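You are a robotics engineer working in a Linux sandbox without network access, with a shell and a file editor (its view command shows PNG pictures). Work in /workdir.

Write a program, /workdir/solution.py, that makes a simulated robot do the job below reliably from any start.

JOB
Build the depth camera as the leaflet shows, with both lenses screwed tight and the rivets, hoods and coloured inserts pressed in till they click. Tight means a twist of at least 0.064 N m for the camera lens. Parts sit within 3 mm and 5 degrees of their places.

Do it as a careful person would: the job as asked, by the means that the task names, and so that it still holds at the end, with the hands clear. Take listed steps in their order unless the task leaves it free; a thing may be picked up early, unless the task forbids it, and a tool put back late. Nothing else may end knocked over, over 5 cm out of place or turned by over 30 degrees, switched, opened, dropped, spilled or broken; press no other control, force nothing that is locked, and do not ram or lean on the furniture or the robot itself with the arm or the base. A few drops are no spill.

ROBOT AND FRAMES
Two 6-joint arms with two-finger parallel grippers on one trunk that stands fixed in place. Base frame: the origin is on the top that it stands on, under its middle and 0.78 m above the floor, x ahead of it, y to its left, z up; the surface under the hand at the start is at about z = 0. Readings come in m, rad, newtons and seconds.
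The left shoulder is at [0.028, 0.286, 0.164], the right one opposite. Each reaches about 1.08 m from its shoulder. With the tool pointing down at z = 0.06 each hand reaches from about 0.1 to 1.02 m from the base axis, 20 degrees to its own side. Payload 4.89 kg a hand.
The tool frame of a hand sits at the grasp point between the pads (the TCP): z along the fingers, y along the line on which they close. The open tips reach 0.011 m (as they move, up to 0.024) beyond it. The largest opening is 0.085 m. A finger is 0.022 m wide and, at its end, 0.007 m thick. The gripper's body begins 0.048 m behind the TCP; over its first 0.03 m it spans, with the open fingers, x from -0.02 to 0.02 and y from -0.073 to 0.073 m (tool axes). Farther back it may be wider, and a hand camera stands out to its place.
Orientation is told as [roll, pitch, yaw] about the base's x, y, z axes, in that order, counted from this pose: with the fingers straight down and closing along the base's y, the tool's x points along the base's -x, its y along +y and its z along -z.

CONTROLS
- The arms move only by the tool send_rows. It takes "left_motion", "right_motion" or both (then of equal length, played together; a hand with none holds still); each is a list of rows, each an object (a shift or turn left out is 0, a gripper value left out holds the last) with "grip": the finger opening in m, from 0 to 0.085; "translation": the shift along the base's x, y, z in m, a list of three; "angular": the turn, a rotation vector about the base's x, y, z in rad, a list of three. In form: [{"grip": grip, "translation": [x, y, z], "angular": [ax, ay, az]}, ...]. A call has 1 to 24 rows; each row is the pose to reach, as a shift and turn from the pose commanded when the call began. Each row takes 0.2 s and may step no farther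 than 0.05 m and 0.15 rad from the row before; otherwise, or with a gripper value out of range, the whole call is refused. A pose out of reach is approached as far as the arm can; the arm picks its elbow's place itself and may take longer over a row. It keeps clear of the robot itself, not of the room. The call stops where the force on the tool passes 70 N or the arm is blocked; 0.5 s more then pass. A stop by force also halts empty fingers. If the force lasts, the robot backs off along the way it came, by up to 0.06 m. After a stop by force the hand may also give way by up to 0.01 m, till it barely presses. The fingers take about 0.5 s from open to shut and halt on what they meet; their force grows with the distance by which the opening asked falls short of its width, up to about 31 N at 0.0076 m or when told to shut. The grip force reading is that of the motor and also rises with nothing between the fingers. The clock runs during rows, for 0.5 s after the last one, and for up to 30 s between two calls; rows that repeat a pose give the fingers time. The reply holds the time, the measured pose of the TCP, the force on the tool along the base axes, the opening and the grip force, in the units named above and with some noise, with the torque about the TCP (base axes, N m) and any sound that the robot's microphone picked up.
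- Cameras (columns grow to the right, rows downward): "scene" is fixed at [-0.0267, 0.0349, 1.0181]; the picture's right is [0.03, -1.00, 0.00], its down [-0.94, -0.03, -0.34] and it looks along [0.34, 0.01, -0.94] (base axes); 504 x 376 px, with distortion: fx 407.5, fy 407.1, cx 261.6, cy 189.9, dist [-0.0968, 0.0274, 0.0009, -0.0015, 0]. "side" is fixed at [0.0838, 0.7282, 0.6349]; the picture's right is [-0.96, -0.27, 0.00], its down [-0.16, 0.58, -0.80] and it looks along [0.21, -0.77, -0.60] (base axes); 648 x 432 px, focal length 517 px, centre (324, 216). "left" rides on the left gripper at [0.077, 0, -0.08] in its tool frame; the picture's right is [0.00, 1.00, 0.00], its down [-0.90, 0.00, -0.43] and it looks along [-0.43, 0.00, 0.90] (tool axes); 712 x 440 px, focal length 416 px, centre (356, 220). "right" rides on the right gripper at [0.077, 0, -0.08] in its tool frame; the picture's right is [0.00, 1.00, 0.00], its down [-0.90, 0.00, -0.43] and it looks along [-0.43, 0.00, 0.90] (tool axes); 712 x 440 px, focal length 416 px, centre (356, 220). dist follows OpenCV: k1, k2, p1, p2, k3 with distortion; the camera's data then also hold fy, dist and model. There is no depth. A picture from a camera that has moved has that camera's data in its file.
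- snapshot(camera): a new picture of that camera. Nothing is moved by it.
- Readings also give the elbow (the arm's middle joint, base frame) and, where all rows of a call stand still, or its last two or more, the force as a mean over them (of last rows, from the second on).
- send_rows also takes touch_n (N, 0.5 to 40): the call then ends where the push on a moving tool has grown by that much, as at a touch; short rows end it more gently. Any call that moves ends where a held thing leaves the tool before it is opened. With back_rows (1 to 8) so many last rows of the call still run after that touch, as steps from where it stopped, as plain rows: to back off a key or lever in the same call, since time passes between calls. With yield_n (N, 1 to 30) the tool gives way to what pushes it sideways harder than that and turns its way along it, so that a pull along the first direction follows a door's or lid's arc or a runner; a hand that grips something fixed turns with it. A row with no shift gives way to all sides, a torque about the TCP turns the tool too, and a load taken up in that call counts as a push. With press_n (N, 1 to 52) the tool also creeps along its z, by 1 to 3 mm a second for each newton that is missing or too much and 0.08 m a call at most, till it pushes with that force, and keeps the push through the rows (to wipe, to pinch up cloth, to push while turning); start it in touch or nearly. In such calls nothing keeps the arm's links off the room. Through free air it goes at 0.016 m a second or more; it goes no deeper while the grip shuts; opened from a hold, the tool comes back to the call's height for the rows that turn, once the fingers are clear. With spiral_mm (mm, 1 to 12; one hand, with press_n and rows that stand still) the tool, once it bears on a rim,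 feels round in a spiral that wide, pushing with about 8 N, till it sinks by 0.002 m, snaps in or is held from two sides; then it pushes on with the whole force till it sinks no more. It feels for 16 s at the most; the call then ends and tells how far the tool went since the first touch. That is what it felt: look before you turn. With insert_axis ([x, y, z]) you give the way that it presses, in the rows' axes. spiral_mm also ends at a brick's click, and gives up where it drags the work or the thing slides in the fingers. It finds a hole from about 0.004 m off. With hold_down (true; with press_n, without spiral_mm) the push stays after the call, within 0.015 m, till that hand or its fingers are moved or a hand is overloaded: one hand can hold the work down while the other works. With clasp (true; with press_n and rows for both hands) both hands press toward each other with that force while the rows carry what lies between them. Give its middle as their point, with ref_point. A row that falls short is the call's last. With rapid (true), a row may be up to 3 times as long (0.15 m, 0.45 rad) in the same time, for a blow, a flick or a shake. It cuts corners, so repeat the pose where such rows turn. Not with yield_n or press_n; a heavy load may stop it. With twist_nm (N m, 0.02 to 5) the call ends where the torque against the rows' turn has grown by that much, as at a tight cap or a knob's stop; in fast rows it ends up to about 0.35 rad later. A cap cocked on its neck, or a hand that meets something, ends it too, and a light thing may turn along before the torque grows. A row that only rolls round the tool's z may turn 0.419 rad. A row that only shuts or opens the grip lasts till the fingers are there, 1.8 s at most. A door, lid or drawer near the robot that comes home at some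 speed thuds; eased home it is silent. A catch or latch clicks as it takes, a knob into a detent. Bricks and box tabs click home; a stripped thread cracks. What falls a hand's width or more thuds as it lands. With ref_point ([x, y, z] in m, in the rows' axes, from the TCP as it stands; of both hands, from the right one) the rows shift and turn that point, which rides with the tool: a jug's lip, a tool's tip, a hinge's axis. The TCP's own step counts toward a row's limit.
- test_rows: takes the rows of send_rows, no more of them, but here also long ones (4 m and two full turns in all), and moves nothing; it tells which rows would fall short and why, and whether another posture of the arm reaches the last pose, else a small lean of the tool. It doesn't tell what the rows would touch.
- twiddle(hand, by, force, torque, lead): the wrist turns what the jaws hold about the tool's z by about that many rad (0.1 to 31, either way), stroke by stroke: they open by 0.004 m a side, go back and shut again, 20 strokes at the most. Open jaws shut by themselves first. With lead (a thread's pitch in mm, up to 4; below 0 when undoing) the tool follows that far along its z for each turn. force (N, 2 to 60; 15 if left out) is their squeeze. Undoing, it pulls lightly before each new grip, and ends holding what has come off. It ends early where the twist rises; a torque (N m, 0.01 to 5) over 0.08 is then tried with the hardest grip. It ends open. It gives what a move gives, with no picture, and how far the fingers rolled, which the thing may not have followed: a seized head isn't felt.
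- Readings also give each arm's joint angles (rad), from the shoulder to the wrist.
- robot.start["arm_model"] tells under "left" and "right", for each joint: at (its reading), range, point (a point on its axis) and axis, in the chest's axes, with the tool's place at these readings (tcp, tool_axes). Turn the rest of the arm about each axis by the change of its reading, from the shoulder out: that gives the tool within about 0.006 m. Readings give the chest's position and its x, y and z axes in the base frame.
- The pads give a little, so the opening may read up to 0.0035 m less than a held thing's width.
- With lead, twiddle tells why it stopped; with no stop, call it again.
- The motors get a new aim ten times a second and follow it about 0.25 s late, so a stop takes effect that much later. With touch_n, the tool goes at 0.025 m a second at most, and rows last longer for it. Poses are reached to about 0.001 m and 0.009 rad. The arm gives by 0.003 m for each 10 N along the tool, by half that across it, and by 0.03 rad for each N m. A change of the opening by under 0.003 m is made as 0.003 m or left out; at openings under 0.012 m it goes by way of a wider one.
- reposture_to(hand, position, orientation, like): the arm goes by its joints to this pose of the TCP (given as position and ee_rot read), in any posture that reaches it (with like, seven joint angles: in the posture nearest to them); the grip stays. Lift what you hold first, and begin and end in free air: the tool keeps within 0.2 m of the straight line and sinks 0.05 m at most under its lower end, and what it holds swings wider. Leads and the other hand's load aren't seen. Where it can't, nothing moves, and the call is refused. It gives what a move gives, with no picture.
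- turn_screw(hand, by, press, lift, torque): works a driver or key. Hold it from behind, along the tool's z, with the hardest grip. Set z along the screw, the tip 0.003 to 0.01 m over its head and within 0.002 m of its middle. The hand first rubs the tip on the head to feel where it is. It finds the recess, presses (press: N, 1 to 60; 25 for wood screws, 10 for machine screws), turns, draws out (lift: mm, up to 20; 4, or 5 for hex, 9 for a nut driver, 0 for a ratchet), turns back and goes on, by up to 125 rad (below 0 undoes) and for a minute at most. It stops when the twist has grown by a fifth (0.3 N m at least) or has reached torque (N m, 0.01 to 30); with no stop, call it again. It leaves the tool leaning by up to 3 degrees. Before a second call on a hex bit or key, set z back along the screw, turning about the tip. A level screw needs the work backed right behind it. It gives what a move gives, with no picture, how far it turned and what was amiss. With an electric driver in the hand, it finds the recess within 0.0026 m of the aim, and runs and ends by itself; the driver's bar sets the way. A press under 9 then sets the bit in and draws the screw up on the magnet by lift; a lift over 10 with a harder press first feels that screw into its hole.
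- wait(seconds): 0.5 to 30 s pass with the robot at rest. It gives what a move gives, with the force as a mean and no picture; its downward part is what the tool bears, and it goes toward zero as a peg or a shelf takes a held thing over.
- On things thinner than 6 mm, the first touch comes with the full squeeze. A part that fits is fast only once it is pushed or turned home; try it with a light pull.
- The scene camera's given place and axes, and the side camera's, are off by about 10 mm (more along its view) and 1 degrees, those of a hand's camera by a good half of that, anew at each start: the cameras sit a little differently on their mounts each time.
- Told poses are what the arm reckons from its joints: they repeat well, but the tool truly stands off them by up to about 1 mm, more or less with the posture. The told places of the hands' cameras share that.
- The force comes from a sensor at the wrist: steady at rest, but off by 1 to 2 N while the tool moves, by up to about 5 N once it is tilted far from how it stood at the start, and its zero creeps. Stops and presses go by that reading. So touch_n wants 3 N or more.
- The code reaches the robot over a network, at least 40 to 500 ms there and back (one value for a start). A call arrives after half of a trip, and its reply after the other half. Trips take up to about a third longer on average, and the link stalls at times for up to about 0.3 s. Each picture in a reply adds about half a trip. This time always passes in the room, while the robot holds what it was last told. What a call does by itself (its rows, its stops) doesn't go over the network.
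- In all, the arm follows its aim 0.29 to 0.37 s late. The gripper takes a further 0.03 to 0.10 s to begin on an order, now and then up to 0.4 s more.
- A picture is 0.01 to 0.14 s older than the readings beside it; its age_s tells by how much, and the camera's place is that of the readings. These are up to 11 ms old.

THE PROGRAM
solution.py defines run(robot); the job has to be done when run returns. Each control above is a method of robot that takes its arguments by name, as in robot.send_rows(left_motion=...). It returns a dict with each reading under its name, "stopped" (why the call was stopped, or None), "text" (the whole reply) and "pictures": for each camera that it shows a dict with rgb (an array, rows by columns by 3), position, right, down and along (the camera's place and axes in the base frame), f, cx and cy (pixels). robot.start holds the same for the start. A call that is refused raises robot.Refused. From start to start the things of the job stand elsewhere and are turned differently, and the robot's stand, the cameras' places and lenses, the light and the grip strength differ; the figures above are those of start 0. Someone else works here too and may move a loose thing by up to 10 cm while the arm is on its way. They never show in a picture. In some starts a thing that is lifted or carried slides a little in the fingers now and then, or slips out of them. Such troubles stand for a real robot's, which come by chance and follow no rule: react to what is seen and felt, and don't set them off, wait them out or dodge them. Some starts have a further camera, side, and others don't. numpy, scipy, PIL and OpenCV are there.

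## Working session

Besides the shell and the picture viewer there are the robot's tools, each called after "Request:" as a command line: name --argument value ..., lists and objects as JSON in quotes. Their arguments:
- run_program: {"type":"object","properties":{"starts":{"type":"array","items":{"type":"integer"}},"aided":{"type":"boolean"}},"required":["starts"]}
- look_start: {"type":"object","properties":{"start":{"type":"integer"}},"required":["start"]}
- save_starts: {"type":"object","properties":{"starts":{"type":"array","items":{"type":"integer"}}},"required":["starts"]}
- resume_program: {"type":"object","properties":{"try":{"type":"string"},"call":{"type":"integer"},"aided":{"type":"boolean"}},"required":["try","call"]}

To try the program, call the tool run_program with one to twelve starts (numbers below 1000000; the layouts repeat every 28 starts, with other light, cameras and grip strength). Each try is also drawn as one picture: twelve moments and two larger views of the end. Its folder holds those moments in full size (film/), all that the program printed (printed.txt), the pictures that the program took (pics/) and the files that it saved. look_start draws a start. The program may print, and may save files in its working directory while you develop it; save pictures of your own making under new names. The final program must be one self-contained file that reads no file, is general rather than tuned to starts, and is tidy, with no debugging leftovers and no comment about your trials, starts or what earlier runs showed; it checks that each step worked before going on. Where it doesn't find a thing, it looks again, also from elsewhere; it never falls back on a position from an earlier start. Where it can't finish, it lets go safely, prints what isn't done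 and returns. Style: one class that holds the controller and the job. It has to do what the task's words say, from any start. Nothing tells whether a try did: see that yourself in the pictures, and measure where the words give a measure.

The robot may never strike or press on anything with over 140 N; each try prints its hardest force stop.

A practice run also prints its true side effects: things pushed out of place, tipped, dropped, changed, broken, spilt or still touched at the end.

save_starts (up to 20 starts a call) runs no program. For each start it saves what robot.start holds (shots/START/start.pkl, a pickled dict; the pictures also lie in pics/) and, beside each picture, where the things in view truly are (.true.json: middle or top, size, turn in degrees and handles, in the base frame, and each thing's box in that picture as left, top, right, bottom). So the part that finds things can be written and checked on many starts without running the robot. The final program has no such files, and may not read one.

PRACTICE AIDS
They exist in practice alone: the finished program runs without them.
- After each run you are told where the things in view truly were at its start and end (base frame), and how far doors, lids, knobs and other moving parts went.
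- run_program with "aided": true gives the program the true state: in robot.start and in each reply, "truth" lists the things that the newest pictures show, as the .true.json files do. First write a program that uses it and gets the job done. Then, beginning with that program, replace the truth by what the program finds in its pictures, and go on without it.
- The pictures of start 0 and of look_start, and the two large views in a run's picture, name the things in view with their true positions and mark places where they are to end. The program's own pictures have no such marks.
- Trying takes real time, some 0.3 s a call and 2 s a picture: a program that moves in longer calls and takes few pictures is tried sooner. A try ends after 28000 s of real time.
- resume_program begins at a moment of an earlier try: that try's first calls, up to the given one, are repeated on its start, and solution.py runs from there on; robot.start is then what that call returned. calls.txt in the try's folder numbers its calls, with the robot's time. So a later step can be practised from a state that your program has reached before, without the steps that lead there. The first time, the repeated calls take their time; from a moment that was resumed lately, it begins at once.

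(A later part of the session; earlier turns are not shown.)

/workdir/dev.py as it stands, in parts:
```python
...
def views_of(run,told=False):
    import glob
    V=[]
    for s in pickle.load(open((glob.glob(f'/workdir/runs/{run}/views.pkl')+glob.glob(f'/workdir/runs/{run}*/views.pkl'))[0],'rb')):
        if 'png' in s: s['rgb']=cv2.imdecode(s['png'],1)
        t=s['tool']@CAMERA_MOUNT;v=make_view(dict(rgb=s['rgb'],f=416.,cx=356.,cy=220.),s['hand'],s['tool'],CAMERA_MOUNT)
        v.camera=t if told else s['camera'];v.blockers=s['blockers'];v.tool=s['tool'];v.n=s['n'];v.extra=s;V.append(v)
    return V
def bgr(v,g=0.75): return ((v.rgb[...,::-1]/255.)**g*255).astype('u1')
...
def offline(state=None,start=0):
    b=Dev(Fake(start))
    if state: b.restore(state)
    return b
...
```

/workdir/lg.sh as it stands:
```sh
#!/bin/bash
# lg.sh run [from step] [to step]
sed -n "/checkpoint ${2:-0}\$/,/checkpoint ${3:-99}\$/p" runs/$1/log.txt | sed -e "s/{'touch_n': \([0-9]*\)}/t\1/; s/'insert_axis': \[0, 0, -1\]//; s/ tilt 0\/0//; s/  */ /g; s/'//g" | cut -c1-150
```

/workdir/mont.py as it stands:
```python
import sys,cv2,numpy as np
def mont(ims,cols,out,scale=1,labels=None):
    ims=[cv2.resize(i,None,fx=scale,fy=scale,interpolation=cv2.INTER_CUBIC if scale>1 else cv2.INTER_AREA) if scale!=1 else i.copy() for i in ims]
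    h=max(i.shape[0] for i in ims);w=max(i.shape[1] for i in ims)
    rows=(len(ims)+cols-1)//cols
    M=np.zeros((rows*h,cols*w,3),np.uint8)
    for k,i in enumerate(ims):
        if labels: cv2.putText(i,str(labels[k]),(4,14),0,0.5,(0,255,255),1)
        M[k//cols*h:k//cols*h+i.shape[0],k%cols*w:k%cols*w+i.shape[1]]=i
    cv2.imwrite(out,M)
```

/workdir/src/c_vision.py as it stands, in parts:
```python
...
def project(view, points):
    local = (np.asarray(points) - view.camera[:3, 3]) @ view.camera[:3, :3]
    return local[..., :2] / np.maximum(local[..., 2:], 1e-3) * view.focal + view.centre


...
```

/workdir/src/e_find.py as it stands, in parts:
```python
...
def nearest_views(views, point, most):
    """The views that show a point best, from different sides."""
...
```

```bash
cd /workdir; ./lg.sh 044_start109 11 | tail -30; grep -c vetoed runs/044*/log.txt; cat src/d_parts.py
```

```text
761 1007 cmd r {press_n: 5, twist_nm: 0.055} [273.5 238.3 95. ] F [ 0.5 -1.4 4.2] Mz 0.01 
766 1021 cmd r {press_n: 5, twist_nm: 0.055} [273.5 238.1 93.2] F [-0.3 -1.4 4.5] Mz 0.01 
772 1038 cmd r {press_n: 5, twist_nm: 0.055} [273.3 238.7 94.1] F [-0.1 -0.6 4.3] Mz 0.01 
777 1054 cmd r {press_n: 5, twist_nm: 0.055} [273.3 238.3 93.4] F [-0.2 3.1 4.3] Mz 0.02 
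784 1073 cmd r {press_n: 5, twist_nm: 0.055} [273.2 237.9 93.4] F [-0.3 -5.1 4.6] Mz 0.01 
791 1090 cmd r {press_n: 5, twist_nm: 0.055} [273.1 239.1 94.4] F [-0.2 -0.8 6.3] Mz 0.01 
798 1107 cmd r {press_n: 5, twist_nm: 0.055} [273.5 237.9 93.1] F [-0.2 -0.3 4.2] Mz 0.02 
804 1119 cmd r {press_n: 5, twist_nm: 0.055} [272.9 238.2 91.6] F [ 0.2 -0.1 0.1] Mz -0.07 3 the torque grew by the amount asked; 
812 1128 untwisted Mz u-0.013
814 1131 cmd r {press_n: 5} [273. 238.5 93.1] F [-0.3 -1.5 6.2] Mz 0.08 
815 1132 cmd r {press_n: 5} [273. 238.6 93.1] F [-0.9 -1.3 6.6] Mz 0.07 
816 1133 cmd r {press_n: 5} [273. 238.6 93. ] F [-0.5 -1.3 6.9] Mz 0.09 
817 1134 cmd r {press_n: 5} [273. 238.6 93. ] F [ 0.3 -0.6 4.2] Mz 0.1 
818 1135 cmd r {press_n: 5} [273. 238.7 93. ] F [ 0.4 -1.1 4.8] Mz 0.12 
821 1139 screwed
821 1139 == checkpoint 12
821 1139 look for camera lens
855 1185 found [504.1 -19.8 13.8] z[0.993, -0.115, 0.0] yaw-96.6 err[ 246. -260.5 -51.2] tilt 90/0 lost []
855 1185 drag camera lens [504.1 -19.8 13.8] z[0.993, -0.115, 0.0] yaw-96.6
855 1185 !! SETBACK 12 the camera lens cannot be reached where it lies
858 1204 drag camera lens [504.1 -19.8 13.8] z[0.993, -0.115, 0.0] yaw-96.6
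858 1204 !! SETBACK 12 the camera lens cannot be reached where it lies
861 1208 drag camera lens [504.1 -19.8 13.8] z[0.993, -0.115, 0.0] yaw-96.6
861 1208 !! SETBACK 12 the camera lens cannot be reached where it lies
864 1213 drag camera lens [504.1 -19.8 13.8] z[0.993, -0.115, 0.0] yaw-96.6
864 1213 !! SETBACK 12 the camera lens cannot be reached where it lies
867 1218 drag camera lens [504.1 -19.8 13.8] z[0.993, -0.115, 0.0] yaw-96.6
867 1218 !! SETBACK 12 the camera lens cannot be reached where it lies
870 1223 drag camera lens [504.1 -19.8 13.8] z[0.993, -0.115, 0.0] yaw-96.6
870 1223 !! SETBACK 12 the camera lens cannot be reached where it lies
runs/044_start101/log.txt:0
runs/044_start102/log.txt:0
runs/044_start106/log.txt:0
runs/044_start109/log.txt:0
runs/044_start110/log.txt:0
runs/044_start111/log.txt:0
runs/044_start112/log.txt:0
runs/044_start113/log.txt:0


# ---------------------------------------------------------------- the parts
# symmetry: in how many turns about its z axis a part looks the same (0: it is round).
# tips: how high above its origin the fingertips stay when they put it in.
# split: below this height one hand holds it when it is handed to the other.
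# entry: how far above its seat it first meets the assembly.

def both_ends(make, x):
    return [make(-x), make(x)]


POSTS = shape([disc(13, 21, 42.3, -86), disc(10, 21, 42.3, 86), *both_ends(lambda x: disc(5.3, 42.5, 42.5, x), 86)], 0.7)
BACK = shape([box(199.4, 55.4, 0, 16.7), box(190, 45.8, 16.7, 21), *POSTS.pieces],
             name="camera back", colour="pale", symmetry=1, tips=4, entry=0)
SOCKET = box(26.8, 34.8, 2.6, 8, 16)        # of the heat sink; a board that lies flat is gripped by it
BOARD = shape([box(188, 44, 0, 2.6), *both_ends(lambda x: box(30.8, 30.8, 2.6, 8, x), 52),
               *both_ends(lambda x: box(24.8, 24.8, 8, 8, x), 52), disc(24.8, 2.6, 8, -16), disc(18.8, 8, 8, -16),
               SOCKET, box(20.8, 28.8, 8, 8, 16), disc(14.8, 2.6, 2.6, -86), disc(11.8, 2.6, 2.6, 86)],
              name="circuit board", colour="green", symmetry=1, tips=-2.5, entry=22)
COVER = shape([box(200, 56, 0, 30), *both_ends(lambda x: disc(24, 30, 34, x), 52),
               *both_ends(lambda x: disc(16, 34, 34, x), 52), *both_ends(lambda x: disc(6, 30, 30, x), 86),
               disc(12, 30, 30, -16), disc(8, 30, 30, 16)],
              name="camera cover", colour="blue", symmetry=1, tips=12, entry=26)
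SENSOR = shape([box(24, 24, 0.5, 18), box(12, 12, 18, 18)], 1.2,
               name="image sensor", colour="grey", symmetry=4, tips=8, split=7, entry=5)
PROJECTOR = shape([disc(18, 1, 18), disc(7.5, 18, 18)], 1.2,
                  name="dot projector", colour="yellow", symmetry=0, tips=8, split=7, entry=5)
SINK = shape([box(20, 28, 0, 17), *(box(1.6, 28, 17, 17, 3.067 * k) for k in range(-3, 4))], 1.6,
             name="heat sink", colour="grey", symmetry=2, tips=8, split=7, entry=5)
RIVET = shape([disc(15.7, 13, 24.3), disc(4.8, 0, 13)], 1.0,
              name="push rivet", colour="orange", symmetry=0, tips=15.5, split=11, entry=13)
WINDOW = shape([disc(17.5, 4, 15.3), disc(11.4, 0, 4)], 1.0,
               name="projector window", colour="red", symmetry=0, tips=6.5, split=8.5, entry=4)
STATUS = shape([disc(12.6, 4, 15.3), disc(7.2, 0, 4)], 0.8,
               name="status lens", colour="green", symmetry=0, tips=6.5, split=8.5, entry=4)
LENS = shape([disc(27.6, 8, 30), disc(15.6, 0, 8), disc(21, 30, 30)], 1.4,
             name="camera lens", colour="grey", symmetry=0, tips=19, split=17, entry=8)
HOOD = shape([disc(36, 0, 34), disc(29, 34, 34), disc(29, 0, 0)],
             name="lens hood", colour="grey", symmetry=0, tips=18, split=16, entry=26)
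LONG_PARTS = (BACK, BOARD, COVER)
SMALL_PARTS = (SENSOR, PROJECTOR, SINK, RIVET, WINDOW, STATUS, LENS, HOOD)
INSERTS = (RIVET, WINDOW, STATUS)

# The leaflet's steps: each part with its seat (x and z, in mm) in the axes of the camera back.
STEPS = [(BACK, 0, 0), (BOARD, 0, 21), (SENSOR, -52, 24), (SENSOR, 52, 24), (PROJECTOR, -16, 24), (SINK, 16, 24),
         (COVER, 0, 18), (RIVET, -86, 35), (RIVET, 86, 35), (WINDOW, -16, 44), (STATUS, 16, 44),
         (LENS, -52, 44), (LENS, 52, 44), (HOOD, -52, 48), (HOOD, 52, 48)]

MAT = shape([box(660, 260, 0, 6)], 6, colour="wood")
HOLDER = shape([box(120, 24, 0, 13)], 2, colour="pale")
LEAFLET = shape([box(420, 0.6, 0, 302)], 6)
RISERS = both_ends(lambda x: box(10, 60, -8, 0, x), 57)
LEAFLET_LEAN = np.radians(30)
LEAFLET_TOP = 0.265
RISER_TOP = 0.014
SIDE_ROOM = 0.72              # to either side of the robot
TABLE_ROOM = (0.58, 0.29)     # to either side of the mat's middle, and beyond it
MAT_AREA = (0.41, 0.21)        # half the length and width of the area on and around the mat
TURN_STEP = 0.1               # rad in a row while a lens is screwed in
TIGHT = 0.1                   # N m: the 0.064 asked for, with room for friction and the sensor's noise


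def turns_of(model, count=24):
    """The turns about its own axis that leave a part looking the same."""
    count = model.symmetry or count
    return [pose(turn=UP * 2 * np.pi * k / count) for k in range(count)]


def rests_of(model):
    """The ways in which a part can rest, upright first: each as a list of turns from the upright pose."""
    def spun(turn, span, count):
        return [pose(turn=UP * span * k / count) @ pose(turn=turn) for k in range(count)]

    if model.symmetry == 0:
        lying = spun((0, np.radians(92 if model in INSERTS else 90), 0), 2 * np.pi, 16)
        on_stub = [spun((0, np.radians(51), 0), 2 * np.pi, 16)] if model in (LENS, WINDOW, STATUS) else []
        return [[pose()], lying[:8]] + ([] if model is HOOD else [lying[8:], [pose(turn=(np.pi, 0, 0))], *on_stub])
    span, count = 2 * np.pi / model.symmetry, 24 // model.symmetry
    sides = [spun(side, 2 * np.pi, 16) for side in [(0, np.pi / 2, 0), (np.pi / 2, 0, 0)][:4 // model.symmetry]]
    return [spun((0, 0, 0), span, count), *sides, spun((np.pi, 0, 0), span, count)]


def righted(model, at, up):
    """A part turned the shortest way till this direction of its own points upward."""
    up = at[:3, :3] @ up
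    return turned(at, apply(at, model.middle), unit(np.cross(up, UP)) * angle_between(up, UP))


def levelled(model, at):
    """The nearest pose in which a part rests on level ground."""
    up = at[2, :3]
    ups = [turns[0][2, :3] for turns in rests_of(model)]
    if model.symmetry == 0:
        ups = [-UP] + [np.array([*unit(up[:2]) * np.hypot(*one[:2]), one[2]]) for one in ups]
    else:
        ups = [*np.eye(3), *-np.eye(3)]
    return righted(model, at, max(ups, key=lambda one: one @ up))


def grips_from_above(model, tips=None, span=3):
    """Grips with which a part can be put in: the tool in the part's axes, the width held, and a cost."""
    alongs = np.arange(-span, span + 1) * 0.012 if model in LONG_PARTS else (0,)
    holds = [(along, (tips or model.tips) * MM, model.size[1], 60 * abs(along)) for along in alongs]
    if model is BOARD:
        holds.append((SOCKET[0], 3.6 * MM, 2 * SOCKET[4], 4))
    turns = turns_of(model) if model.symmetry in (0, 4) else [pose(), pose(turn=UP * np.pi)]
    grips = []
    for turn, lean, (along, height, width, cost) in itertools.product(turns, (0, -0.2, 0.2, -0.4, 0.4), holds):
        tool = tool_down((np.sign(lean) * 0.005, 0, height), 0, lean) @ pose((np.sign(lean) * PAD_HALF_WIDTH, 0, -tip_reach(width)))
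        grips.append(Record(tool=pose((along, 0, 0)) @ turn @ tool, width=width, cost=8 * abs(lean) + cost))
    return grips


def grips_from_below(model):
    """Grips on the lower end of a part that leave its upper end free for the other hand."""
    grips = []
    for turn in turns_of(model) if model.symmetry == 0 else turns_of(SENSOR):
        across = 1 if abs(turn[0, 0]) > 0.5 else 0
        width = max(2 * piece[3 + across] for piece in model.pieces if piece[2] - piece[5] < model.split * MM)
        for slant, side, depth in itertools.product((0.55, 0.8, 1.05, 1.3, np.pi / 2), (-1, 1), (0.35, 0.2)):
            radial = -depth * model.size[:2].min() * np.cos(2 * slant)
            tool = pose((side * radial, 0, model.split * MM), (0, side * slant, 0))
            tool = tool @ pose((side * PAD_HALF_WIDTH, 0, -tip_reach(width)))
            grips.append(Record(tool=turn @ tool, width=width, cost=8 * (0.35 - depth)))
    return grips


def grips_to_move(model, at):
    """Grips with which a part can be carried off as it lies at this pose."""
    if model in LONG_PARTS:
        return grips_from_above(model, span=7)
    centre, size = model.pieces[0][:3], 2 * model.pieces[0][3:6]
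    up = UP.copy() if abs(at[2, 2]) > 0.5 else np.eye(3)[np.argmax(np.abs(at[2, :3]))]
    up *= np.sign(up @ at[2, :3])
    if model.symmetry == 0 and up[2]:
        closings = [(heading(angle), size[0], 0) for angle in np.arange(24) * np.pi / 12]
    elif model.symmetry == 0:
        up = unit(at[2, :3] * [1, 1, 0])
        closings = [(side * np.cross(up, UP), size[0], 0) for side in (-1, 1)]
        closings += [(side * UP, model.size[2], 9 if model is RIVET else 3) for side in (-1, 1)]
    else:
        closings = [(side * axis, size @ axis, 0) for axis in np.eye(3) for side in (-1, 1) if axis @ up == 0]
    height = size[2] if up[2] else size[:2] @ np.abs(up[:2]) / np.abs(up[:2]).sum()
    grips = []
    leans = np.arange(-3, 4) * 0.3
    for (closing, width, cost), lean, aside, low in itertools.product(closings, leans, (0, -0.007, 0.007), (0.3, 0.42)):
        middle = centre + (model.middle - centre) @ closing * closing
        corner = np.array([aside + (lean and 0.0015 / np.tan(lean)), 0, (low - 0.5) * height])
        tool = tool_down(corner, 0, lean) @ pose((np.sign(lean) * PAD_HALF_WIDTH, 0, -tip_reach(width)))
        if aside == 0 or aside * lean <= 0 and abs(lean) < 0.5:
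            grips.append(Record(tool=frame(middle, np.cross(closing, up), up) @ tool, width=width,
                                cost=cost + 4 * abs(lean) + 200 * abs(aside) + 8 * (low - 0.3)))
    return grips
```

View /workdir/runs/044_start109/film.png

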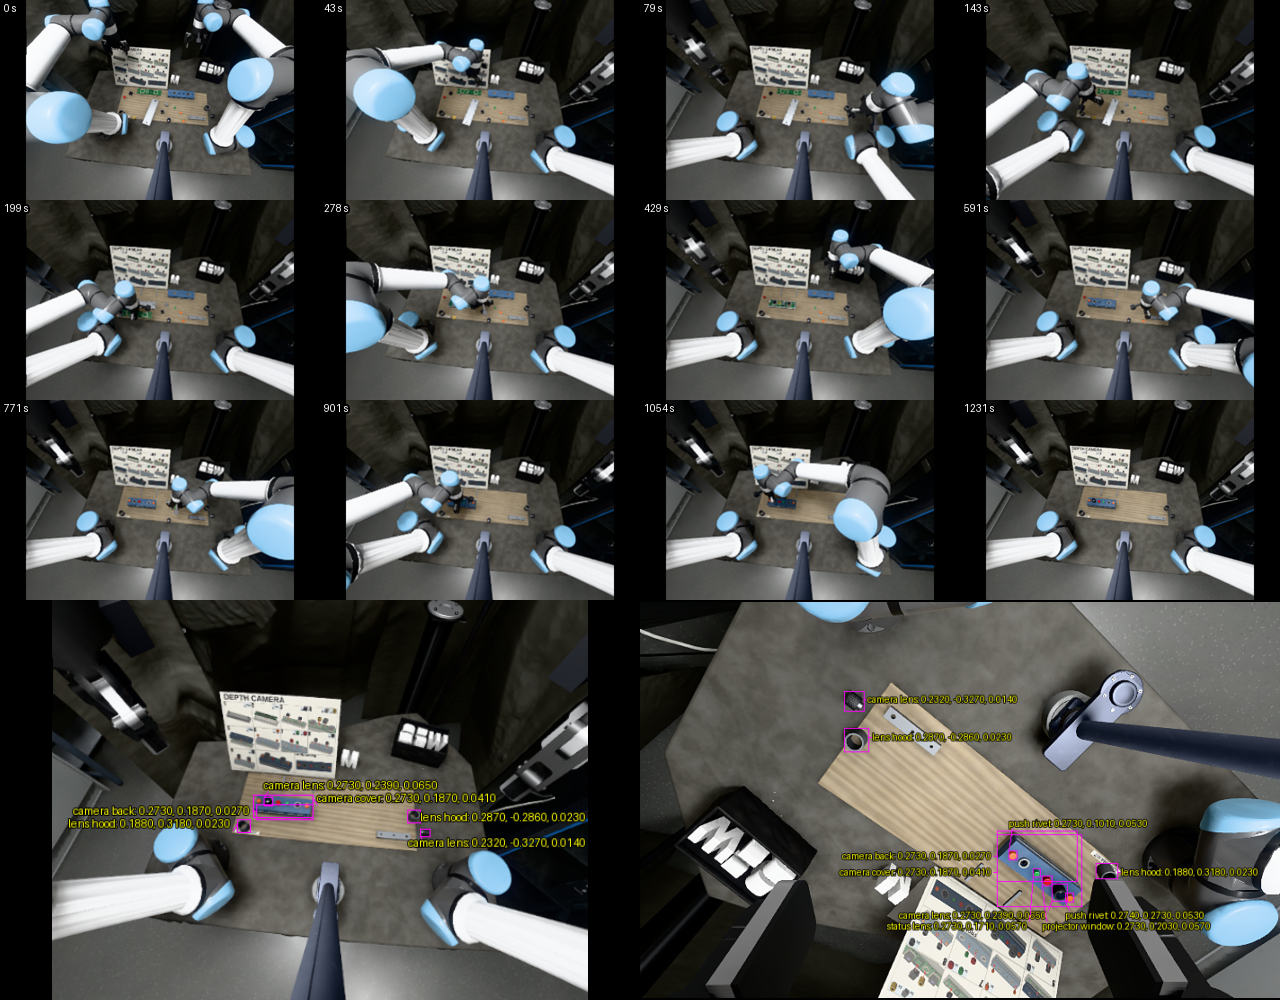

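```bash
cd /workdir; cat src/c_vision.py src/e_find.py
```

```text
# ---------------------------------------------------------------- pictures

FREE = (0.02, 0.02, 0.02, 0.3, 0.3, 0.3)             # slack of a fit: shifts in m, turns in rad
LEVEL = (0.02, 0.02, 0.0003, 0.0003, 0.0003, 0.3)
NEARLY_LEVEL = (0.02, 0.02, 0.0005, 0.0005, 0.0005, 0.3)
IN_PADS = (0.0003, 0.0005, 0.004, 0.01, 0.1, 0.01)   # in the tool's axes: as a part can slide between the fingers
IN_SEAT = (0.001, 0.001, 0.004, 0.01, 0.01, 0.02)
WOOD = np.array([0.1, 0.0, -0.17])                   # the mat's tint under neutral light
HUES = {"red": (-25, 18, 0.18), "orange": (18, 61, 0.26), "yellow": (65, 105, 0.42),     # from, to, least depth
        "green": (125, 190, 0.12), "blue": (195, 255, 0.09)}


def make_view(picture, hand, tool, mount):
    """A hand camera's picture, prepared for edge search."""
    rgb = picture["rgb"]
    tone = cv2.GaussianBlur(np.log(rgb.astype(np.float32) + 25), (0, 0), 0.8)
    slope = np.linalg.norm(np.diff(tone[::4], axis=1), axis=2)
    return Record(hand=hand, rgb=rgb, tone=tone, tool=tool, camera=tool @ mount, focal=picture["f"],
                  centre=np.array([picture["cx"], picture["cy"]]) - 0.5, blockers=joined([]),
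                  grain=max(0.012, 2.5 * np.median(slope)), cast=np.zeros(3), mat=None, layers={})


def project(view, points):
    local = (np.asarray(points) - view.camera[:3, 3]) @ view.camera[:3, :3]
    return local[..., :2] / np.maximum(local[..., 2:], 1e-3) * view.focal + view.centre


def rays(view, pixels):
    flat = (np.asarray(pixels, float) - view.centre) / view.focal
    return np.concatenate([flat, np.ones_like(flat[..., :1])], -1) @ view.camera[:3, :3].T


def on_level(view, pixels, height):
    """Where the rays through these pixels meet a level plane."""
    ray, eye = rays(view, pixels), view.camera[:3, 3]
    return eye + ray * ((height - eye[2]) / np.minimum(ray[..., 2:], -1e-3))


def inside(view, pixels, border=3):
    rows, columns = view.rgb.shape[:2]
    x, y = pixels[..., 0], pixels[..., 1]
    return (x >= border) & (y >= border) & (x < columns - border) & (y < rows - border)


def sample(image, pixels):
    """The image at a two-dimensional array of pixel positions."""
    return cv2.remap(image, pixels.astype(np.float32), None, cv2.INTER_LINEAR, borderMode=cv2.BORDER_REPLICATE)


def behind(view, bodies):
    """The same view, knowing that these solids hide what lies behind them."""
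    kept = {name: image for name, image in view.layers.items() if name not in ("open", "grey")}
    return Record(**{**vars(view), "blockers": joined([view.blockers, bodies]), "layers": kept})


def unlike_ground(view):
    """How much each pixel differs from the bare mat or table around it."""
    rows, columns = view.tone.shape[:2]
    pixels = np.dstack(np.meshgrid(np.arange(columns), np.arange(rows)))
    beyond = (np.abs(apply(inverse(view.mat), on_level(view, pixels, MAT.height))[..., :2]) - MAT.size[:2] / 2).max(2)
    tone = np.dstack([view.tone[..., 1], 2 * (view.tone[..., 0] - view.tone[..., 2])])
    change = np.zeros((rows, columns))
    for region, own in ((beyond < -0.002, beyond < 0), (beyond > 0.006, beyond >= 0)):
        weight = bare = np.float32(region * layer(view, "open"))[::8, ::8]
        for _ in range(4):
            sums = cv2.GaussianBlur(np.dstack([tone[::8, ::8] * weight[..., None], weight]), (0, 0), 5)
            ground = sums[..., :2] / (sums[..., 2:] + 1e-9)
            weight = bare / (1 + (np.abs(tone[::8, ::8] - ground).sum(2) / 0.15) ** 4)
        change += own * np.abs(tone - cv2.resize(ground, (columns, rows))).sum(2)
    return np.clip((change - 0.2) / 0.25, 0, 1)


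def layer(view, name):
    """A picture of one property of the view: a colour, or where the table is in sight ("open")."""
    if name in view.layers:
        return view.layers[name]
    view.layers = {kept: image for kept, image in view.layers.items() if "open" in (kept, name)}
    red, green, blue = np.moveaxis(view.tone - view.cast, 2, 0)
    rows, columns = green.shape
    if name in HUES:
        low, high, depth = HUES[name]
        hue = np.degrees(np.arctan2(green - blue, red - green))
        image = ((hue - low) % 360 < high - low) & (np.hypot(green - blue, red - green) > depth)
        image &= np.hypot(green - blue + WOOD[2], red - green - WOOD[0]) > 0.15
    elif name == "wood":
        warmth = cv2.blur(red - blue, (5, 5))
        image = np.clip((warmth - np.median(warmth) - 0.02) / 0.07, 0, 1) * (green > np.median(green))
    elif name == "pale":
        image = np.clip(1.5 - np.hypot(red - green, blue - green) / 0.09, 0, 1) * (green > np.median(green) - 0.15)
    elif name == "grey":
        image = unlike_ground(view)
    else:
        grid = np.dstack(np.meshgrid(np.arange(4, columns, 8), np.arange(4, rows, 8)))
        covered = hidden(view.blockers, on_level(view, grid.reshape(-1, 2), 0.012), view.camera[:3, 3])
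        image = cv2.resize(cv2.erode(np.uint8(~covered.reshape(grid.shape[:2])), None), (columns, rows))
    view.layers[name] = image if name == "open" else np.float32(image)
    return view.layers[name]


def in_sight(view, points):
    """1 for each point of a two-dimensional array that is in the picture and not behind a blocker, else 0."""
    pixels = project(view, points)
    return inside(view, pixels) * sample(layer(view, "open"), pixels)


def coverage(views, name, points):
    """The mean of a layer at these points over the views that show them, and the number of those views."""
    weights = [in_sight(view, points) for view in views]
    total = sum(weight * sample(layer(view, name), project(view, points)) for view, weight in zip(views, weights))
    return total / (sum(weights) + 1e-6), sum(weights)


def outline(model, at, view, others=None):
    """The model's edge points that a view shows (in the part's axes), their pixels and normals."""
    eye = view.camera[:3, 3]
    local_eye = apply(inverse(at), eye)
    points, tangents, owners = [model.points], [model.tangents], [model.owners]
    for owner, piece in enumerate(model.pieces):
        toward = (local_eye - piece[:3]) * [1, 1, 0]
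        far = np.linalg.norm(toward)
        if piece[6] and piece[5] > MM and far > 1.5 * piece[3]:
            count = max(2, int(2 * piece[5] / model.spacing))
            levels = ((np.arange(count) + 0.5) / count * 2 - 1)[:, None] * piece[5] * UP
            for side in (-1, 1):
                rim = heading(np.arctan2(toward[1], toward[0]) + side * np.arccos(piece[3] / far))
                points.append(piece[:3] + piece[3] * rim + levels)
                tangents.append(np.tile(UP, (count, 1)))
                owners.append(np.full(count, owner))
    points, tangents, owners = np.vstack(points), np.vstack(tangents), np.concatenate(owners)
    world = apply(at, points)
    pixels = project(view, world)
    along = project(view, world + tangents @ at[:3, :3].T * 1e-5) - pixels
    lengths = np.linalg.norm(along, axis=1) * 1e5 * np.linalg.norm(world - eye, axis=1) / view.focal
    bodies = joined([view.blockers] + ([] if others is None else [others]))
    if len(bodies):
        line = apply(at, model.middle) + np.linspace(0, 1, 25)[:, None] * (eye - apply(at, model.middle))
        bodies = bodies[distances(bodies, line).min(0) < model.radius + 0.012]
    keep = np.flatnonzero(inside(view, pixels) & (lengths > 0.25))
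    keep = keep[~hidden(joined([solids(model.pieces, at), bodies]), world[keep], eye)]
    return Record(points=points[keep], pixels=pixels[keep], normals=unit(along[keep])[:, ::-1] * [1, -1],
                  lengths=np.minimum(lengths[keep], 1), owners=owners[keep])


def slopes_at(view, pixels):
    """The products of the picture's slopes to the right and downward, at a two-dimensional array of pixels."""
    size = np.array(view.tone.shape[1::-1])
    low = np.clip([pixels[..., 0].min() - 2, pixels[..., 1].min() - 2], 0, size - 3).astype(int)
    high = np.clip([pixels[..., 0].max() + 3, pixels[..., 1].max() + 3], low + 3, size).astype(int)
    across, down = (cv2.Sobel(view.tone[low[1]:high[1], low[0]:high[0]], cv2.CV_32F, 1 - k, k) / 8 for k in (0, 1))
    products = np.dstack([np.einsum("ijk,ijk->ij", a, b) for a, b in ((across, across), (across, down), (down, down))])
    return np.moveaxis(sample(products, pixels - low), 2, 0)


def edge_scores(model, at, views, shifts):
    """For each shift of a model: how much of its outline then lies on edges that run the right way."""
    total = np.zeros(len(shifts))
    for view in views:
        edge = outline(model, at, view)
        if len(edge.points):
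            pixels = project(view, apply(at, edge.points) + shifts[:, None])
            xx, xy, yy = slopes_at(view, pixels)
            x, y = edge.normals.T
            across = np.maximum(xx * x * x + 2 * xy * x * y + yy * y * y, 0)
            strength = np.maximum(np.sqrt(across) - 1.2 * np.sqrt(np.maximum(xx + yy - across, 0)), 0)
            total += (strength / (strength + 1.5 * view.grain) - 0.25) * inside(view, pixels) @ edge.lengths
    return total * model.spacing / MM


def edge_peaks(view, pixels, normals, reach):
    """Along each normal: where the picture has edges that run the right way, and how clear they are."""
    steps = np.arange(-reach - 2, reach + 3.0)
    line = pixels[:, None] + steps[:, None] * normals[:, None]
    side = (normals[:, ::-1] * [1, -1])[:, None]
    a, b, c = (sample(view.tone, line + k * side) for k in (-1.2, 0, 1.2))
    mean = (a + b + c) / 3
    across = np.linalg.norm(mean[:, 2:] - mean[:, :-2], axis=2) / 2
    lengthwise = np.linalg.norm(c - a, axis=2)[:, 2:-2] / 2.4
    before, here, after = across[:, :-2], across[:, 1:-1], across[:, 2:]
    offsets = steps[2:-2] + np.clip((after - before) / (2 * (2 * here - before - after) + 1e-9), -0.5, 0.5)
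    strength = np.maximum(here - 1.2 * lengthwise, 0)
    clear = strength ** 2 / (strength ** 2 + view.grain ** 2) * ((here > before) & (here >= after))
    return offsets, clear * np.minimum(1, 0.25 + 2.5 * here / (here.max(1, keepdims=True) + 1e-9))


def edge_slopes(view, world, normals, pivot):
    """How far edge points move along their normals as they shift, and turn about a pivot."""
    axes = view.camera[:3, :3]
    local = (world - view.camera[:3, 3]) @ axes
    depth = local[:, 2:]
    shift = np.hstack([normals, -(normals * local[:, :2]).sum(1, keepdims=True) / depth]) * view.focal / depth @ axes.T
    return np.hstack([shift, np.cross(world - pivot, shift)])


def match_edges(offsets, clear, moved, blur):
    """The likely distance from each model point to its edge, and the trust in it."""
    gaps = offsets - moved[:, None]
    weights = clear * np.exp(-0.5 * (gaps / blur) ** 2)
    total = weights.sum(1)
    return (weights * gaps).sum(1) / (total + 1e-9), total / (total + 0.15)


def fit(model, at, views, blurs=(4, 2, 1), others=None, slack=FREE, slack_axes=np.eye(4), remount=False):
    """Moves a model till its edges lie on those of the views.

    slack is how far the part may be shifted and turned from the given pose, in the axes of slack_axes.
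    With remount, the camera that took all the views is moved on its mount as well.
    The result tells the pose, the share of its edges that were found, and a merit that grows with their length.
    """
    expected, axes = at, np.eye(12)
    axes[:6, :6] = np.kron(np.eye(2), slack_axes[:3, :3])
    mount_slack = np.repeat((0.01, 0.01) if remount else (1e-7, 1e-7), 3)
    stiffness = axes @ np.diag(1 / np.square([*slack, *mount_slack])) @ axes.T
    for blur in blurs:
        pivot = apply(at, model.middle)
        slopes, peaks, lengths = [], [], []
        for view in views:
            edge = outline(model, at, view, others)
            if len(edge.points):
                world = apply(at, edge.points)
                of_camera = edge_slopes(view, world, edge.normals, view.camera[:3, 3])
                slopes.append(np.hstack([edge_slopes(view, world, edge.normals, pivot),
                                         -of_camera @ np.kron(np.eye(2), view.camera[:3, :3])]))
                peaks.append(edge_peaks(view, edge.pixels, edge.normals, int(2.5 * blur + 1)))
                lengths.append(edge.lengths)
        if not slopes:
            return Record(model=model, at=at, share=0.0, merit=0.0)
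        slopes, lengths = np.vstack(slopes), np.concatenate(lengths)
        offsets, clear = (np.vstack(column) for column in zip(*peaks))
        off = np.concatenate([pivot - apply(expected, model.middle), turn_between(expected, at), np.zeros(6)])
        step = np.zeros(12)
        for width in blur * np.array([1, 1, 0.85, 0.85, 0.7, 0.7]):
            gaps, trust = match_edges(offsets, clear, slopes @ step, width)
            weighted = slopes.T * trust * lengths / (4 * width ** 2)
            step += np.linalg.solve(weighted @ slopes + stiffness, weighted @ gaps - stiffness @ (off + step))
        at = pose(pivot + step[:3], step[3:6]) @ shifted(at, -pivot)
        for view in views if remount else ():
            view.camera = view.camera @ pose(step[6:9], step[9:])
    hits = (clear * np.exp(-0.5 * (offsets - (slopes @ step)[:, None]) ** 2)).max(1)
    share, seen = np.average(hits, weights=lengths), lengths.sum() * model.spacing / MM
    return Record(model=model, at=at, share=share, merit=(share - 0.35) * np.sqrt(seen))


# ---------------------------------------------------------------- finding things

def grid_on(at, half_length, half_width, step):
    """A two-dimensional array of points on the xy plane of a pose."""
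    x, y = np.meshgrid(np.arange(-half_length, half_length + 1e-6, step), np.arange(-half_width, half_width + 1e-6, step))
    return apply(at, np.dstack([x, y, 0 * x]))


def ground_under(supports, points):
    """The height of the table, or of the highest level block, under each point."""
    flat = points.reshape(-1, 3)
    heights, spread = np.zeros(len(flat)), np.linalg.norm(flat - flat[0], axis=1).max()
    for block in supports:
        local = np.abs(in_solid_axes(block[None], flat[:1])[0, 0, :2])
        if (local < block[3:5] + spread).all():
            local = np.abs(in_solid_axes(block[None], flat)[:, 0])
            over = (local[:, 0] < block[3] - 1.5 * MM) & (local[:, 1] < block[4] - 1.5 * MM)
            heights = np.maximum(heights, over * (block[2] + block[5]))
    return heights.reshape(points.shape[:-1])


def drops(model, at, supports, shifts=np.zeros((1, 3))):
    """The shifts, each with the rise or fall that then puts the part on the ground."""
    points = apply(at, model.points[::max(1, len(model.points) // 120)]) + shifts[:, None]
    return shifts + (ground_under(supports, points) - points[..., 2]).max(1)[:, None] * UP


def peaks_of(image, spacing, least, most):
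    """Rows and columns of the highest local maxima of an image."""
    rows, columns = np.nonzero((image >= cv2.dilate(image, np.ones((spacing, spacing)))) & (image > least))
    return sorted(zip(rows, columns), key=lambda place: -image[place])[:most]


def oblongs(views, model, area, height, most):
    """Likely poses of an oblong thing: where a patch of its size has more of its colour than the surroundings."""
    step = min(model.size[1] / 14, 0.01)
    grid = grid_on(shifted(area.at, (height + model.pieces[0][5] * 2) * UP), *area.half, step)
    image, count = coverage(views, model.colour, grid)
    image = np.float32(image * np.minimum(count, 1))
    reach = np.arange(-int(0.8 * model.size[0] / step), int(0.8 * model.size[0] / step) + 1) * step
    offsets = np.dstack(np.meshgrid(reach, reach))
    yaws, scores = np.arange(0, np.pi, np.pi / 60), []
    for yaw in yaws:
        beyond = (np.abs(offsets @ pose(turn=yaw * UP)[:2, :2]) - model.size[:2] / 2).max(2)
        within, around = beyond < 0, (beyond > 0) & (beyond < 3 * step)
        scores.append(cv2.filter2D(image, -1, np.float32(within / within.sum() - around / around.sum()),
                                   borderType=cv2.BORDER_CONSTANT))
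    best = np.argmax(scores, 0)
    return [pose((*grid[place][:2], height), yaws[best[place]] * UP) @ pose(turn=turn_between(pose(), area.at))
            for place in peaks_of(np.max(scores, 0), 7, 0.08, most)]


def best_of(fits):
    return max(filter(None, fits), key=lambda found: found.merit, default=None)


def find_mat(views):
    """The mat, with its y axis pointing away from the robot."""
    for at in oblongs(views, MAT, Record(at=pose((0.35, 0, 0)), half=(0.45, 0.7)), 0.0, 1):
        return fit(MAT, at if at[0, 1] > 0 else at @ pose(turn=np.pi * UP), views, (14, 10, 6), slack=LEVEL).at
    return None


def search(model, at, views, shifts, yaws=(0,), slack=LEVEL):
    """The best fit of a model that starts from one of these shifts and turns about the vertical."""
    guesses = []
    for yaw in yaws:
        guess = turned(at, at[:3, 3], yaw * UP)
        scores = edge_scores(model, guess, views, shifts)
        guesses += [(scores[k], shifted(guess, shifts[k])) for k in np.argsort(-scores)[:5]]
    guesses.sort(key=lambda guess: -guess[0])
    return best_of(fit(model, at, views, (3, 2, 1), slack=slack) for _, at in guesses[:5])


def find_leaflet(views, mat):
    """The leaflet leans back beyond the mat's far edge."""
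    at = mat @ pose((0, MAT.size[1] / 2 + 0.03, 0.005), (-LEAFLET_LEAN, 0, 0))
    shifts = grid_on(mat, 0.36, 0.06, 0.003).reshape(-1, 3) - mat[:3, 3]
    return search(LEAFLET, at, views, shifts, slack=(0.01, 0.01, 0.001, 0.002, 0.002, 0.03))


def green_patch(view, near):
    """Middle, heading and length of the green patch that the circuit board makes near this pose."""
    area = np.zeros(view.rgb.shape[:2], np.uint8)
    corners = apply(near, [[x, y, 0] for x, y in ((-0.12, -0.045), (0.12, -0.045), (0.12, 0.045), (-0.12, 0.045))])
    cv2.fillConvexPoly(area, project(view, corners).astype(np.int32), 1)
    mask = cv2.morphologyEx(np.uint8(layer(view, "green")) * area, cv2.MORPH_OPEN, np.ones((3, 3)))
    contours = cv2.findContours(cv2.morphologyEx(mask, cv2.MORPH_CLOSE, np.ones((9, 9))),
                                cv2.RETR_EXTERNAL, cv2.CHAIN_APPROX_NONE)[0]
    if not contours:
        return near[:3, 3], 0.0, 0.0
    rim = on_level(view, max(contours, key=cv2.contourArea)[:, 0], near[2, 3] + 0.002)
    middle, size, degrees = cv2.minAreaRect(rim[:, :2].astype(np.float32))
    return np.array([*middle, rim[0, 2]]), np.radians(degrees + 90 * (size[0] < size[1])), max(size)


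def mount_from_board(views, near):
    """Corrects the camera of these views of the circuit board and finds the board."""
    for _ in range(2):
        rows, gaps, turns = [0.05 * np.eye(5)], [0.05 * np.array([0, 0, 0, *near[:2, 3]])], 0
        for view in views:
            middle, yaw, length = green_patch(view, near)
            if abs(length / BOARD.size[0] - 1) < 0.13:
                ray = middle - view.camera[:3, 3]
                slide = (np.eye(3) - np.outer(ray / ray[2], UP))[:2]
                rows += [np.hstack([-slide @ view.camera[:3, :3], np.eye(2)]), [[*view.camera[2, :3], 0, 0]]]
                gaps += [middle[:2], [-ray[2] * (BOARD.size[0] / length - 1)]]
                turns += np.exp(2j * yaw)
        solution = np.linalg.lstsq(np.vstack(rows), np.concatenate(gaps), rcond=None)[0]
        for view in views:
            view.camera = view.camera @ pose(solution[:3])
    guesses = [pose((*solution[3:], RISER_TOP), (np.angle(turns) / 2 + half) * UP) for half in (0, np.pi)]
    found = best_of(fit(BOARD, at, views, (5, 3, 2), slack=LEVEL) for at in guesses)
    found.at[2, 3] = RISER_TOP
    return fit(BOARD, found.at, views, (3, 3, 2, 1.5, 1, 1), slack=(0.02, 0.02, 1e-5, 0.001, 0.001, 0.3), remount=True)


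def nearest_views(views, point, most):
    """The views that show a point best, from different sides."""
    ring = point + 0.018 * np.array([[heading(angle) for angle in np.arange(6) * np.pi / 3]])
    sights = np.array([view.camera[:3, 3] - point for view in views])
    worth = np.array([in_sight(view, ring).mean() ** 3 for view in views]) / np.linalg.norm(sights, axis=1)
    chosen = []
    while len(chosen) < most and worth.max() > 0.2:
        chosen.append(int(np.argmax(worth)))
        worth *= np.minimum(1, np.linalg.norm(unit(sights) - unit(sights[chosen[-1]]), axis=1) / 0.4)
    return [views[k] for k in chosen]


def resting_fit(model, at, views, others, supports, blurs=(3, 2, 1)):
    """Fits a loose part: flat on the ground, unless it clearly leans."""
    free = fit(model, at, views, blurs, others)
    at = levelled(model, free.at)
    flat = fit(model, shifted(at, drops(model, at, supports)[0]), views, blurs, others, LEVEL)
    on_step = np.ptp(ground_under(supports, apply(flat.at, model.points))) > 0
    on_step &= model in LONG_PARTS or np.linalg.norm(turn_between(at, free.at)) > 0.09
    afloat = abs(drops(model, free.at, supports)[0, 2]) * (model in SMALL_PARTS)
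    free.flat, flat.flat = False, True
    return free if free.share > flat.share + (0.02 if on_step else 0.12) + 20 * afloat else flat


def leanings(model, at):
    """A pose of a small part, and for a square one those that lean to each side from it but look alike from above."""
    axes = (*at[:3, :2].T, *-at[:3, :2].T) if model.symmetry else ()
    return [at] + [turned(at, apply(at, model.height * UP), 0.38 * axis) for axis in axes]


def colour_share(found, views):
    """How much of a fitted part has the right colour."""
    model = found.model
    piece = model.pieces[0]
    points = apply(found.at, piece[:3] + 0.7 * (model.points[model.owners == 0] - piece[:3]))
    share, count = coverage(views, model.colour, points[None])
    return np.average(share, weights=count + 1e-9)


def find_small(model, point, views, others, supports, toppled=True):
    """The pose in which a small part near this point agrees best with the views.

    Without toppled, a square part is taken to stand on its foot.
    """
    views = nearest_views(views, point, 6)
    shifts = grid_on(pose(), 11 * model.spacing, 11 * model.spacing, model.spacing).reshape(-1, 3)
    shifts = shifts[np.linalg.norm(shifts, axis=1) < 11.5 * model.spacing]
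    ring = np.array([heading(angle) for angle in np.arange(16) * np.pi / 8])
    downhill = -(ground_under(supports, point + 0.022 * ring) @ ring)
    rests = rests_of(model)[:None if toppled or model.symmetry == 0 else 1]
    if np.linalg.norm(downhill) > MM:
        rests.append([pose(turn=lean * np.cross(UP, unit(downhill))) @ turn for turn in rests[0] for lean in (0.25, 0.45)])
    fits = []
    for turns in rests if views else ():
        guesses = []
        for turn in turns:
            at = shifted(turn @ pose(-model.middle), point)
            at = shifted(at, drops(model, at, supports)[0])
            placed = drops(model, at, supports, shifts)
            scores = edge_scores(model, at, views[:4], placed)
            guesses.append((scores.max(), shifted(at, placed[np.argmax(scores)])))
        guesses.sort(key=lambda guess: -guess[0])
        for _, at in guesses[:1 if model.colour == "grey" else 4]:
            found = resting_fit(model, at, views, others, supports)
            likelihood = 1 if model.symmetry == 0 or found.at[2, 2] > 0.8 else 0.6
            found.merit = min(found.merit, found.merit * likelihood * min(1, colour_share(found, views) / 0.7))
            fits.append(found)
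    return best_of(fits)


def either_way(model, at, views, others, supports):
    """The fit of a long part near a pose, whichever way round it lies."""
    return best_of(resting_fit(model, at @ pose(turn=half * UP), views, others, supports, (8, 5, 3, 2, 1)) for half in (0, np.pi))


def find_near(model, at, views, others, slack):
    """The fit of a long part that may have been pushed a little from this pose."""
    def from_starts(alongs, asides, yaws):
        return best_of(fit(model, at @ pose((along, aside, 0), yaw * UP), views, (8, 5, 3, 2), others, slack)
                       for along, aside, yaw in itertools.product(alongs, asides, yaws))

    found = fit(model, from_starts((0, -0.008, 0.008), [0], [0]).at, views, (1.5, 1), others, slack)
    if found.share < 0.6:
        wider = from_starts((0, -0.012, 0.012), (0, -0.01, 0.01), (0, -0.1, 0.1))
        found = best_of([found, fit(model, wider.at, views, (1.5, 1), others, slack)])
    return found


def find_long(model, views, area, others, supports, toppled):
    """The fit of a long part in an area; with toppled, it may also lean on something or lie on any side."""
    height = ground_under(supports, area.at[None, :3, 3])[0]
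    guesses = oblongs(views, model, area, height, 3)
    found = best_of(either_way(model, at, nearest_views(views, at[:3, 3], 7), others, supports) for at in guesses)
    if toppled and guesses and found.share < 0.65:
        leans = [(roll, dip, 0) for roll in (0, -0.45, 0.45) for dip in (0, -0.18, 0.18)]
        turns = [pose(turn=turn) for turn in leans + [(np.pi / 2, 0, 0), (-np.pi / 2, 0, 0), (np.pi, 0, 0)]]
        rough = best_of(fit(model, at @ pose(model.middle) @ turn @ pose(-model.middle), nearest_views(views, at[:3, 3], 4),
                            (12, 8, 5, 3, 2), others)
                        for rise in (0.005, 0.02, 0.04) for at in oblongs(views, model, area, height + rise, 1) for turn in turns)
        found = best_of([found, rough and either_way(model, rough.at, nearest_views(views, rough.at[:3, 3], 7), others, supports)])
    return found


def blobs(views, colour, area):
    """Places where the views agree on a small patch of this colour, the clearest first."""
    grid = grid_on(shifted(area.at, 0.013 * UP), *area.half, 0.002)
    image, count = coverage(views, colour, grid)
    image = np.float32(image * np.minimum(count, 2) / 2)
    blur, most = (4, 14) if colour == "grey" else (1.5, 3)
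    image = cv2.GaussianBlur(image, (0, 0), blur) - 0.7 * cv2.GaussianBlur(image, (0, 0), 13)
    return [grid[place] for place in peaks_of(image, 11, 0.2, most)]


def find_parts(models, views, area, known, supports, toppled):
    """Fits of as many of these parts as the views show in an area, apart from the known solids."""
    parts = []
    for colour in dict.fromkeys(model.colour for model in sorted(models, key=lambda model: (model.colour == "grey", -model.radius))):
        for model in (one for one in LONG_PARTS if one.colour == colour and one in models):
            found = find_long(model, views, area, known, supports, toppled)
            if found and found.share > 0.5:
                parts.append(found)
                known = joined([known, solids(model.pieces, found.at)])
        wanted = [model for model in models if model.colour == colour and model in SMALL_PARTS]
        fits, leaders = [], []
        for point in blobs([behind(view, known) for view in views], colour, area) if wanted else ():
            taken = any(np.linalg.norm(apply(one.at, one.model.middle) - point) < 0.02 for one in leaders if one.merit > 4)
            if not taken and sum(one.merit > 6.5 for one in leaders) < len(wanted):
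                here = [find_small(model, point, views, known, supports, toppled) for model in SMALL_PARTS if model in wanted]
                fits += filter(None, here)
                leaders += filter(None, [best_of(here)])
        for found in sorted(fits, key=lambda found: -found.merit):
            apart = distances(known, apply(found.at, [found.model.middle])).min() > 0.003
            if found.model in wanted and apart and found.merit > (2 if colour == "grey" else 0.3):
                wanted.remove(found.model)
                parts.append(found)
                known = joined([known, solids(found.model.pieces, found.at)])
    return parts
```

```bash
cd /workdir; head -12 runs/044_start109/log.txt | cut -c1-160; cat > t.py <<'E'
from dev import *
V=views_of('044_start109')
b=offline('044_start109/state_12.pkl')
rows=[]
for tag in ('prep','search'):
    W=[v for v in V if v.extra['tag']==tag]
    if tag=='search': W=[v for v in W if v.n>820]
    else: W=W[2:]
    for v in W: v.cast=v.extra['cast'];v.mat=b.mat
    for pt in ([0.232,-0.327,0.014],[0.504,-0.02,0.014]):
        pt=np.array(pt);nv=nearest_views(W,pt,6);print(tag,len(W),pt,len(nv))
        ims=[]
        for v in nv:
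            c=project(v,pt);h=0.04*416/np.linalg.norm(pt-v.camera[:3,3]);n=200;k=n/(2*h);u,w=np.meshgrid(np.arange(n),np.arange(n))
            ims.append(cv2.remap(bgr(v,0.6),((u-n/2)/k+c[0]).astype('f4'),((w-n/2)/k+c[1]).astype('f4'),cv2.INTER_CUBIC))
        while len(ims)<6: ims.append(np.zeros((200,200,3),'u1'))
        rows.append(np.hstack(ims))
cv2.imwrite('view/a.png',np.vstack(rows))
E
python t.py
```

```text
28 42   mount l [-0.3 -1.9  7.9] [-0.4  0.5 -0.2] share 0.81 err[-0.  0.  0.] tilt 0/0
46 67   mount r [ 2.1 -0.6 -0.5] [0.1 0.3 0.7] share 0.72 err[-0.1 -0.1 -0. ] tilt 0/0
75 103 prepared, lost ['camera lens']
75 103 == checkpoint 0
86 145   inspect l camera back TILTED share 0.72 moved [ 1.4 -0.8 -1.1] err[ 0.4 -0.3  0.5] tilt 1/1
86 145   take seat l cost 0.8 lean 0.02 open 55/69
95 164      cmd l {'touch_n': 4} [272.1 186.1  31. ] F [ 0.1 -0.4 -5.2] Mz 0.02  15  ;  
97 167   set down camera back [271.8 186.3   6. ] z[0.0, 0.0, 1.0] yaw-90.2
107 175    confirm share 0.66/0.64 [272.1 186.6   6.4] z[0.0, 0.004, 1.0] yaw-90.1 err[0.1 0.7 0.6] tilt 0/0
107 175 == checkpoint 1
117 184   inspect l circuit board flat share 0.81 moved [ 0.1 -0.2 -0. ] err[-0.  -0.4 -0. ] tilt 0/0
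117 184   take seat l cost -0.3 lean 0.00 open 44/58
prep 19 [ 0.23 -0.33  0.01] 4
prep 19 [ 0.5  -0.02  0.01] 5
search 10 [ 0.23 -0.33  0.01] 4
search 10 [ 0.5  -0.02  0.01] 1
```

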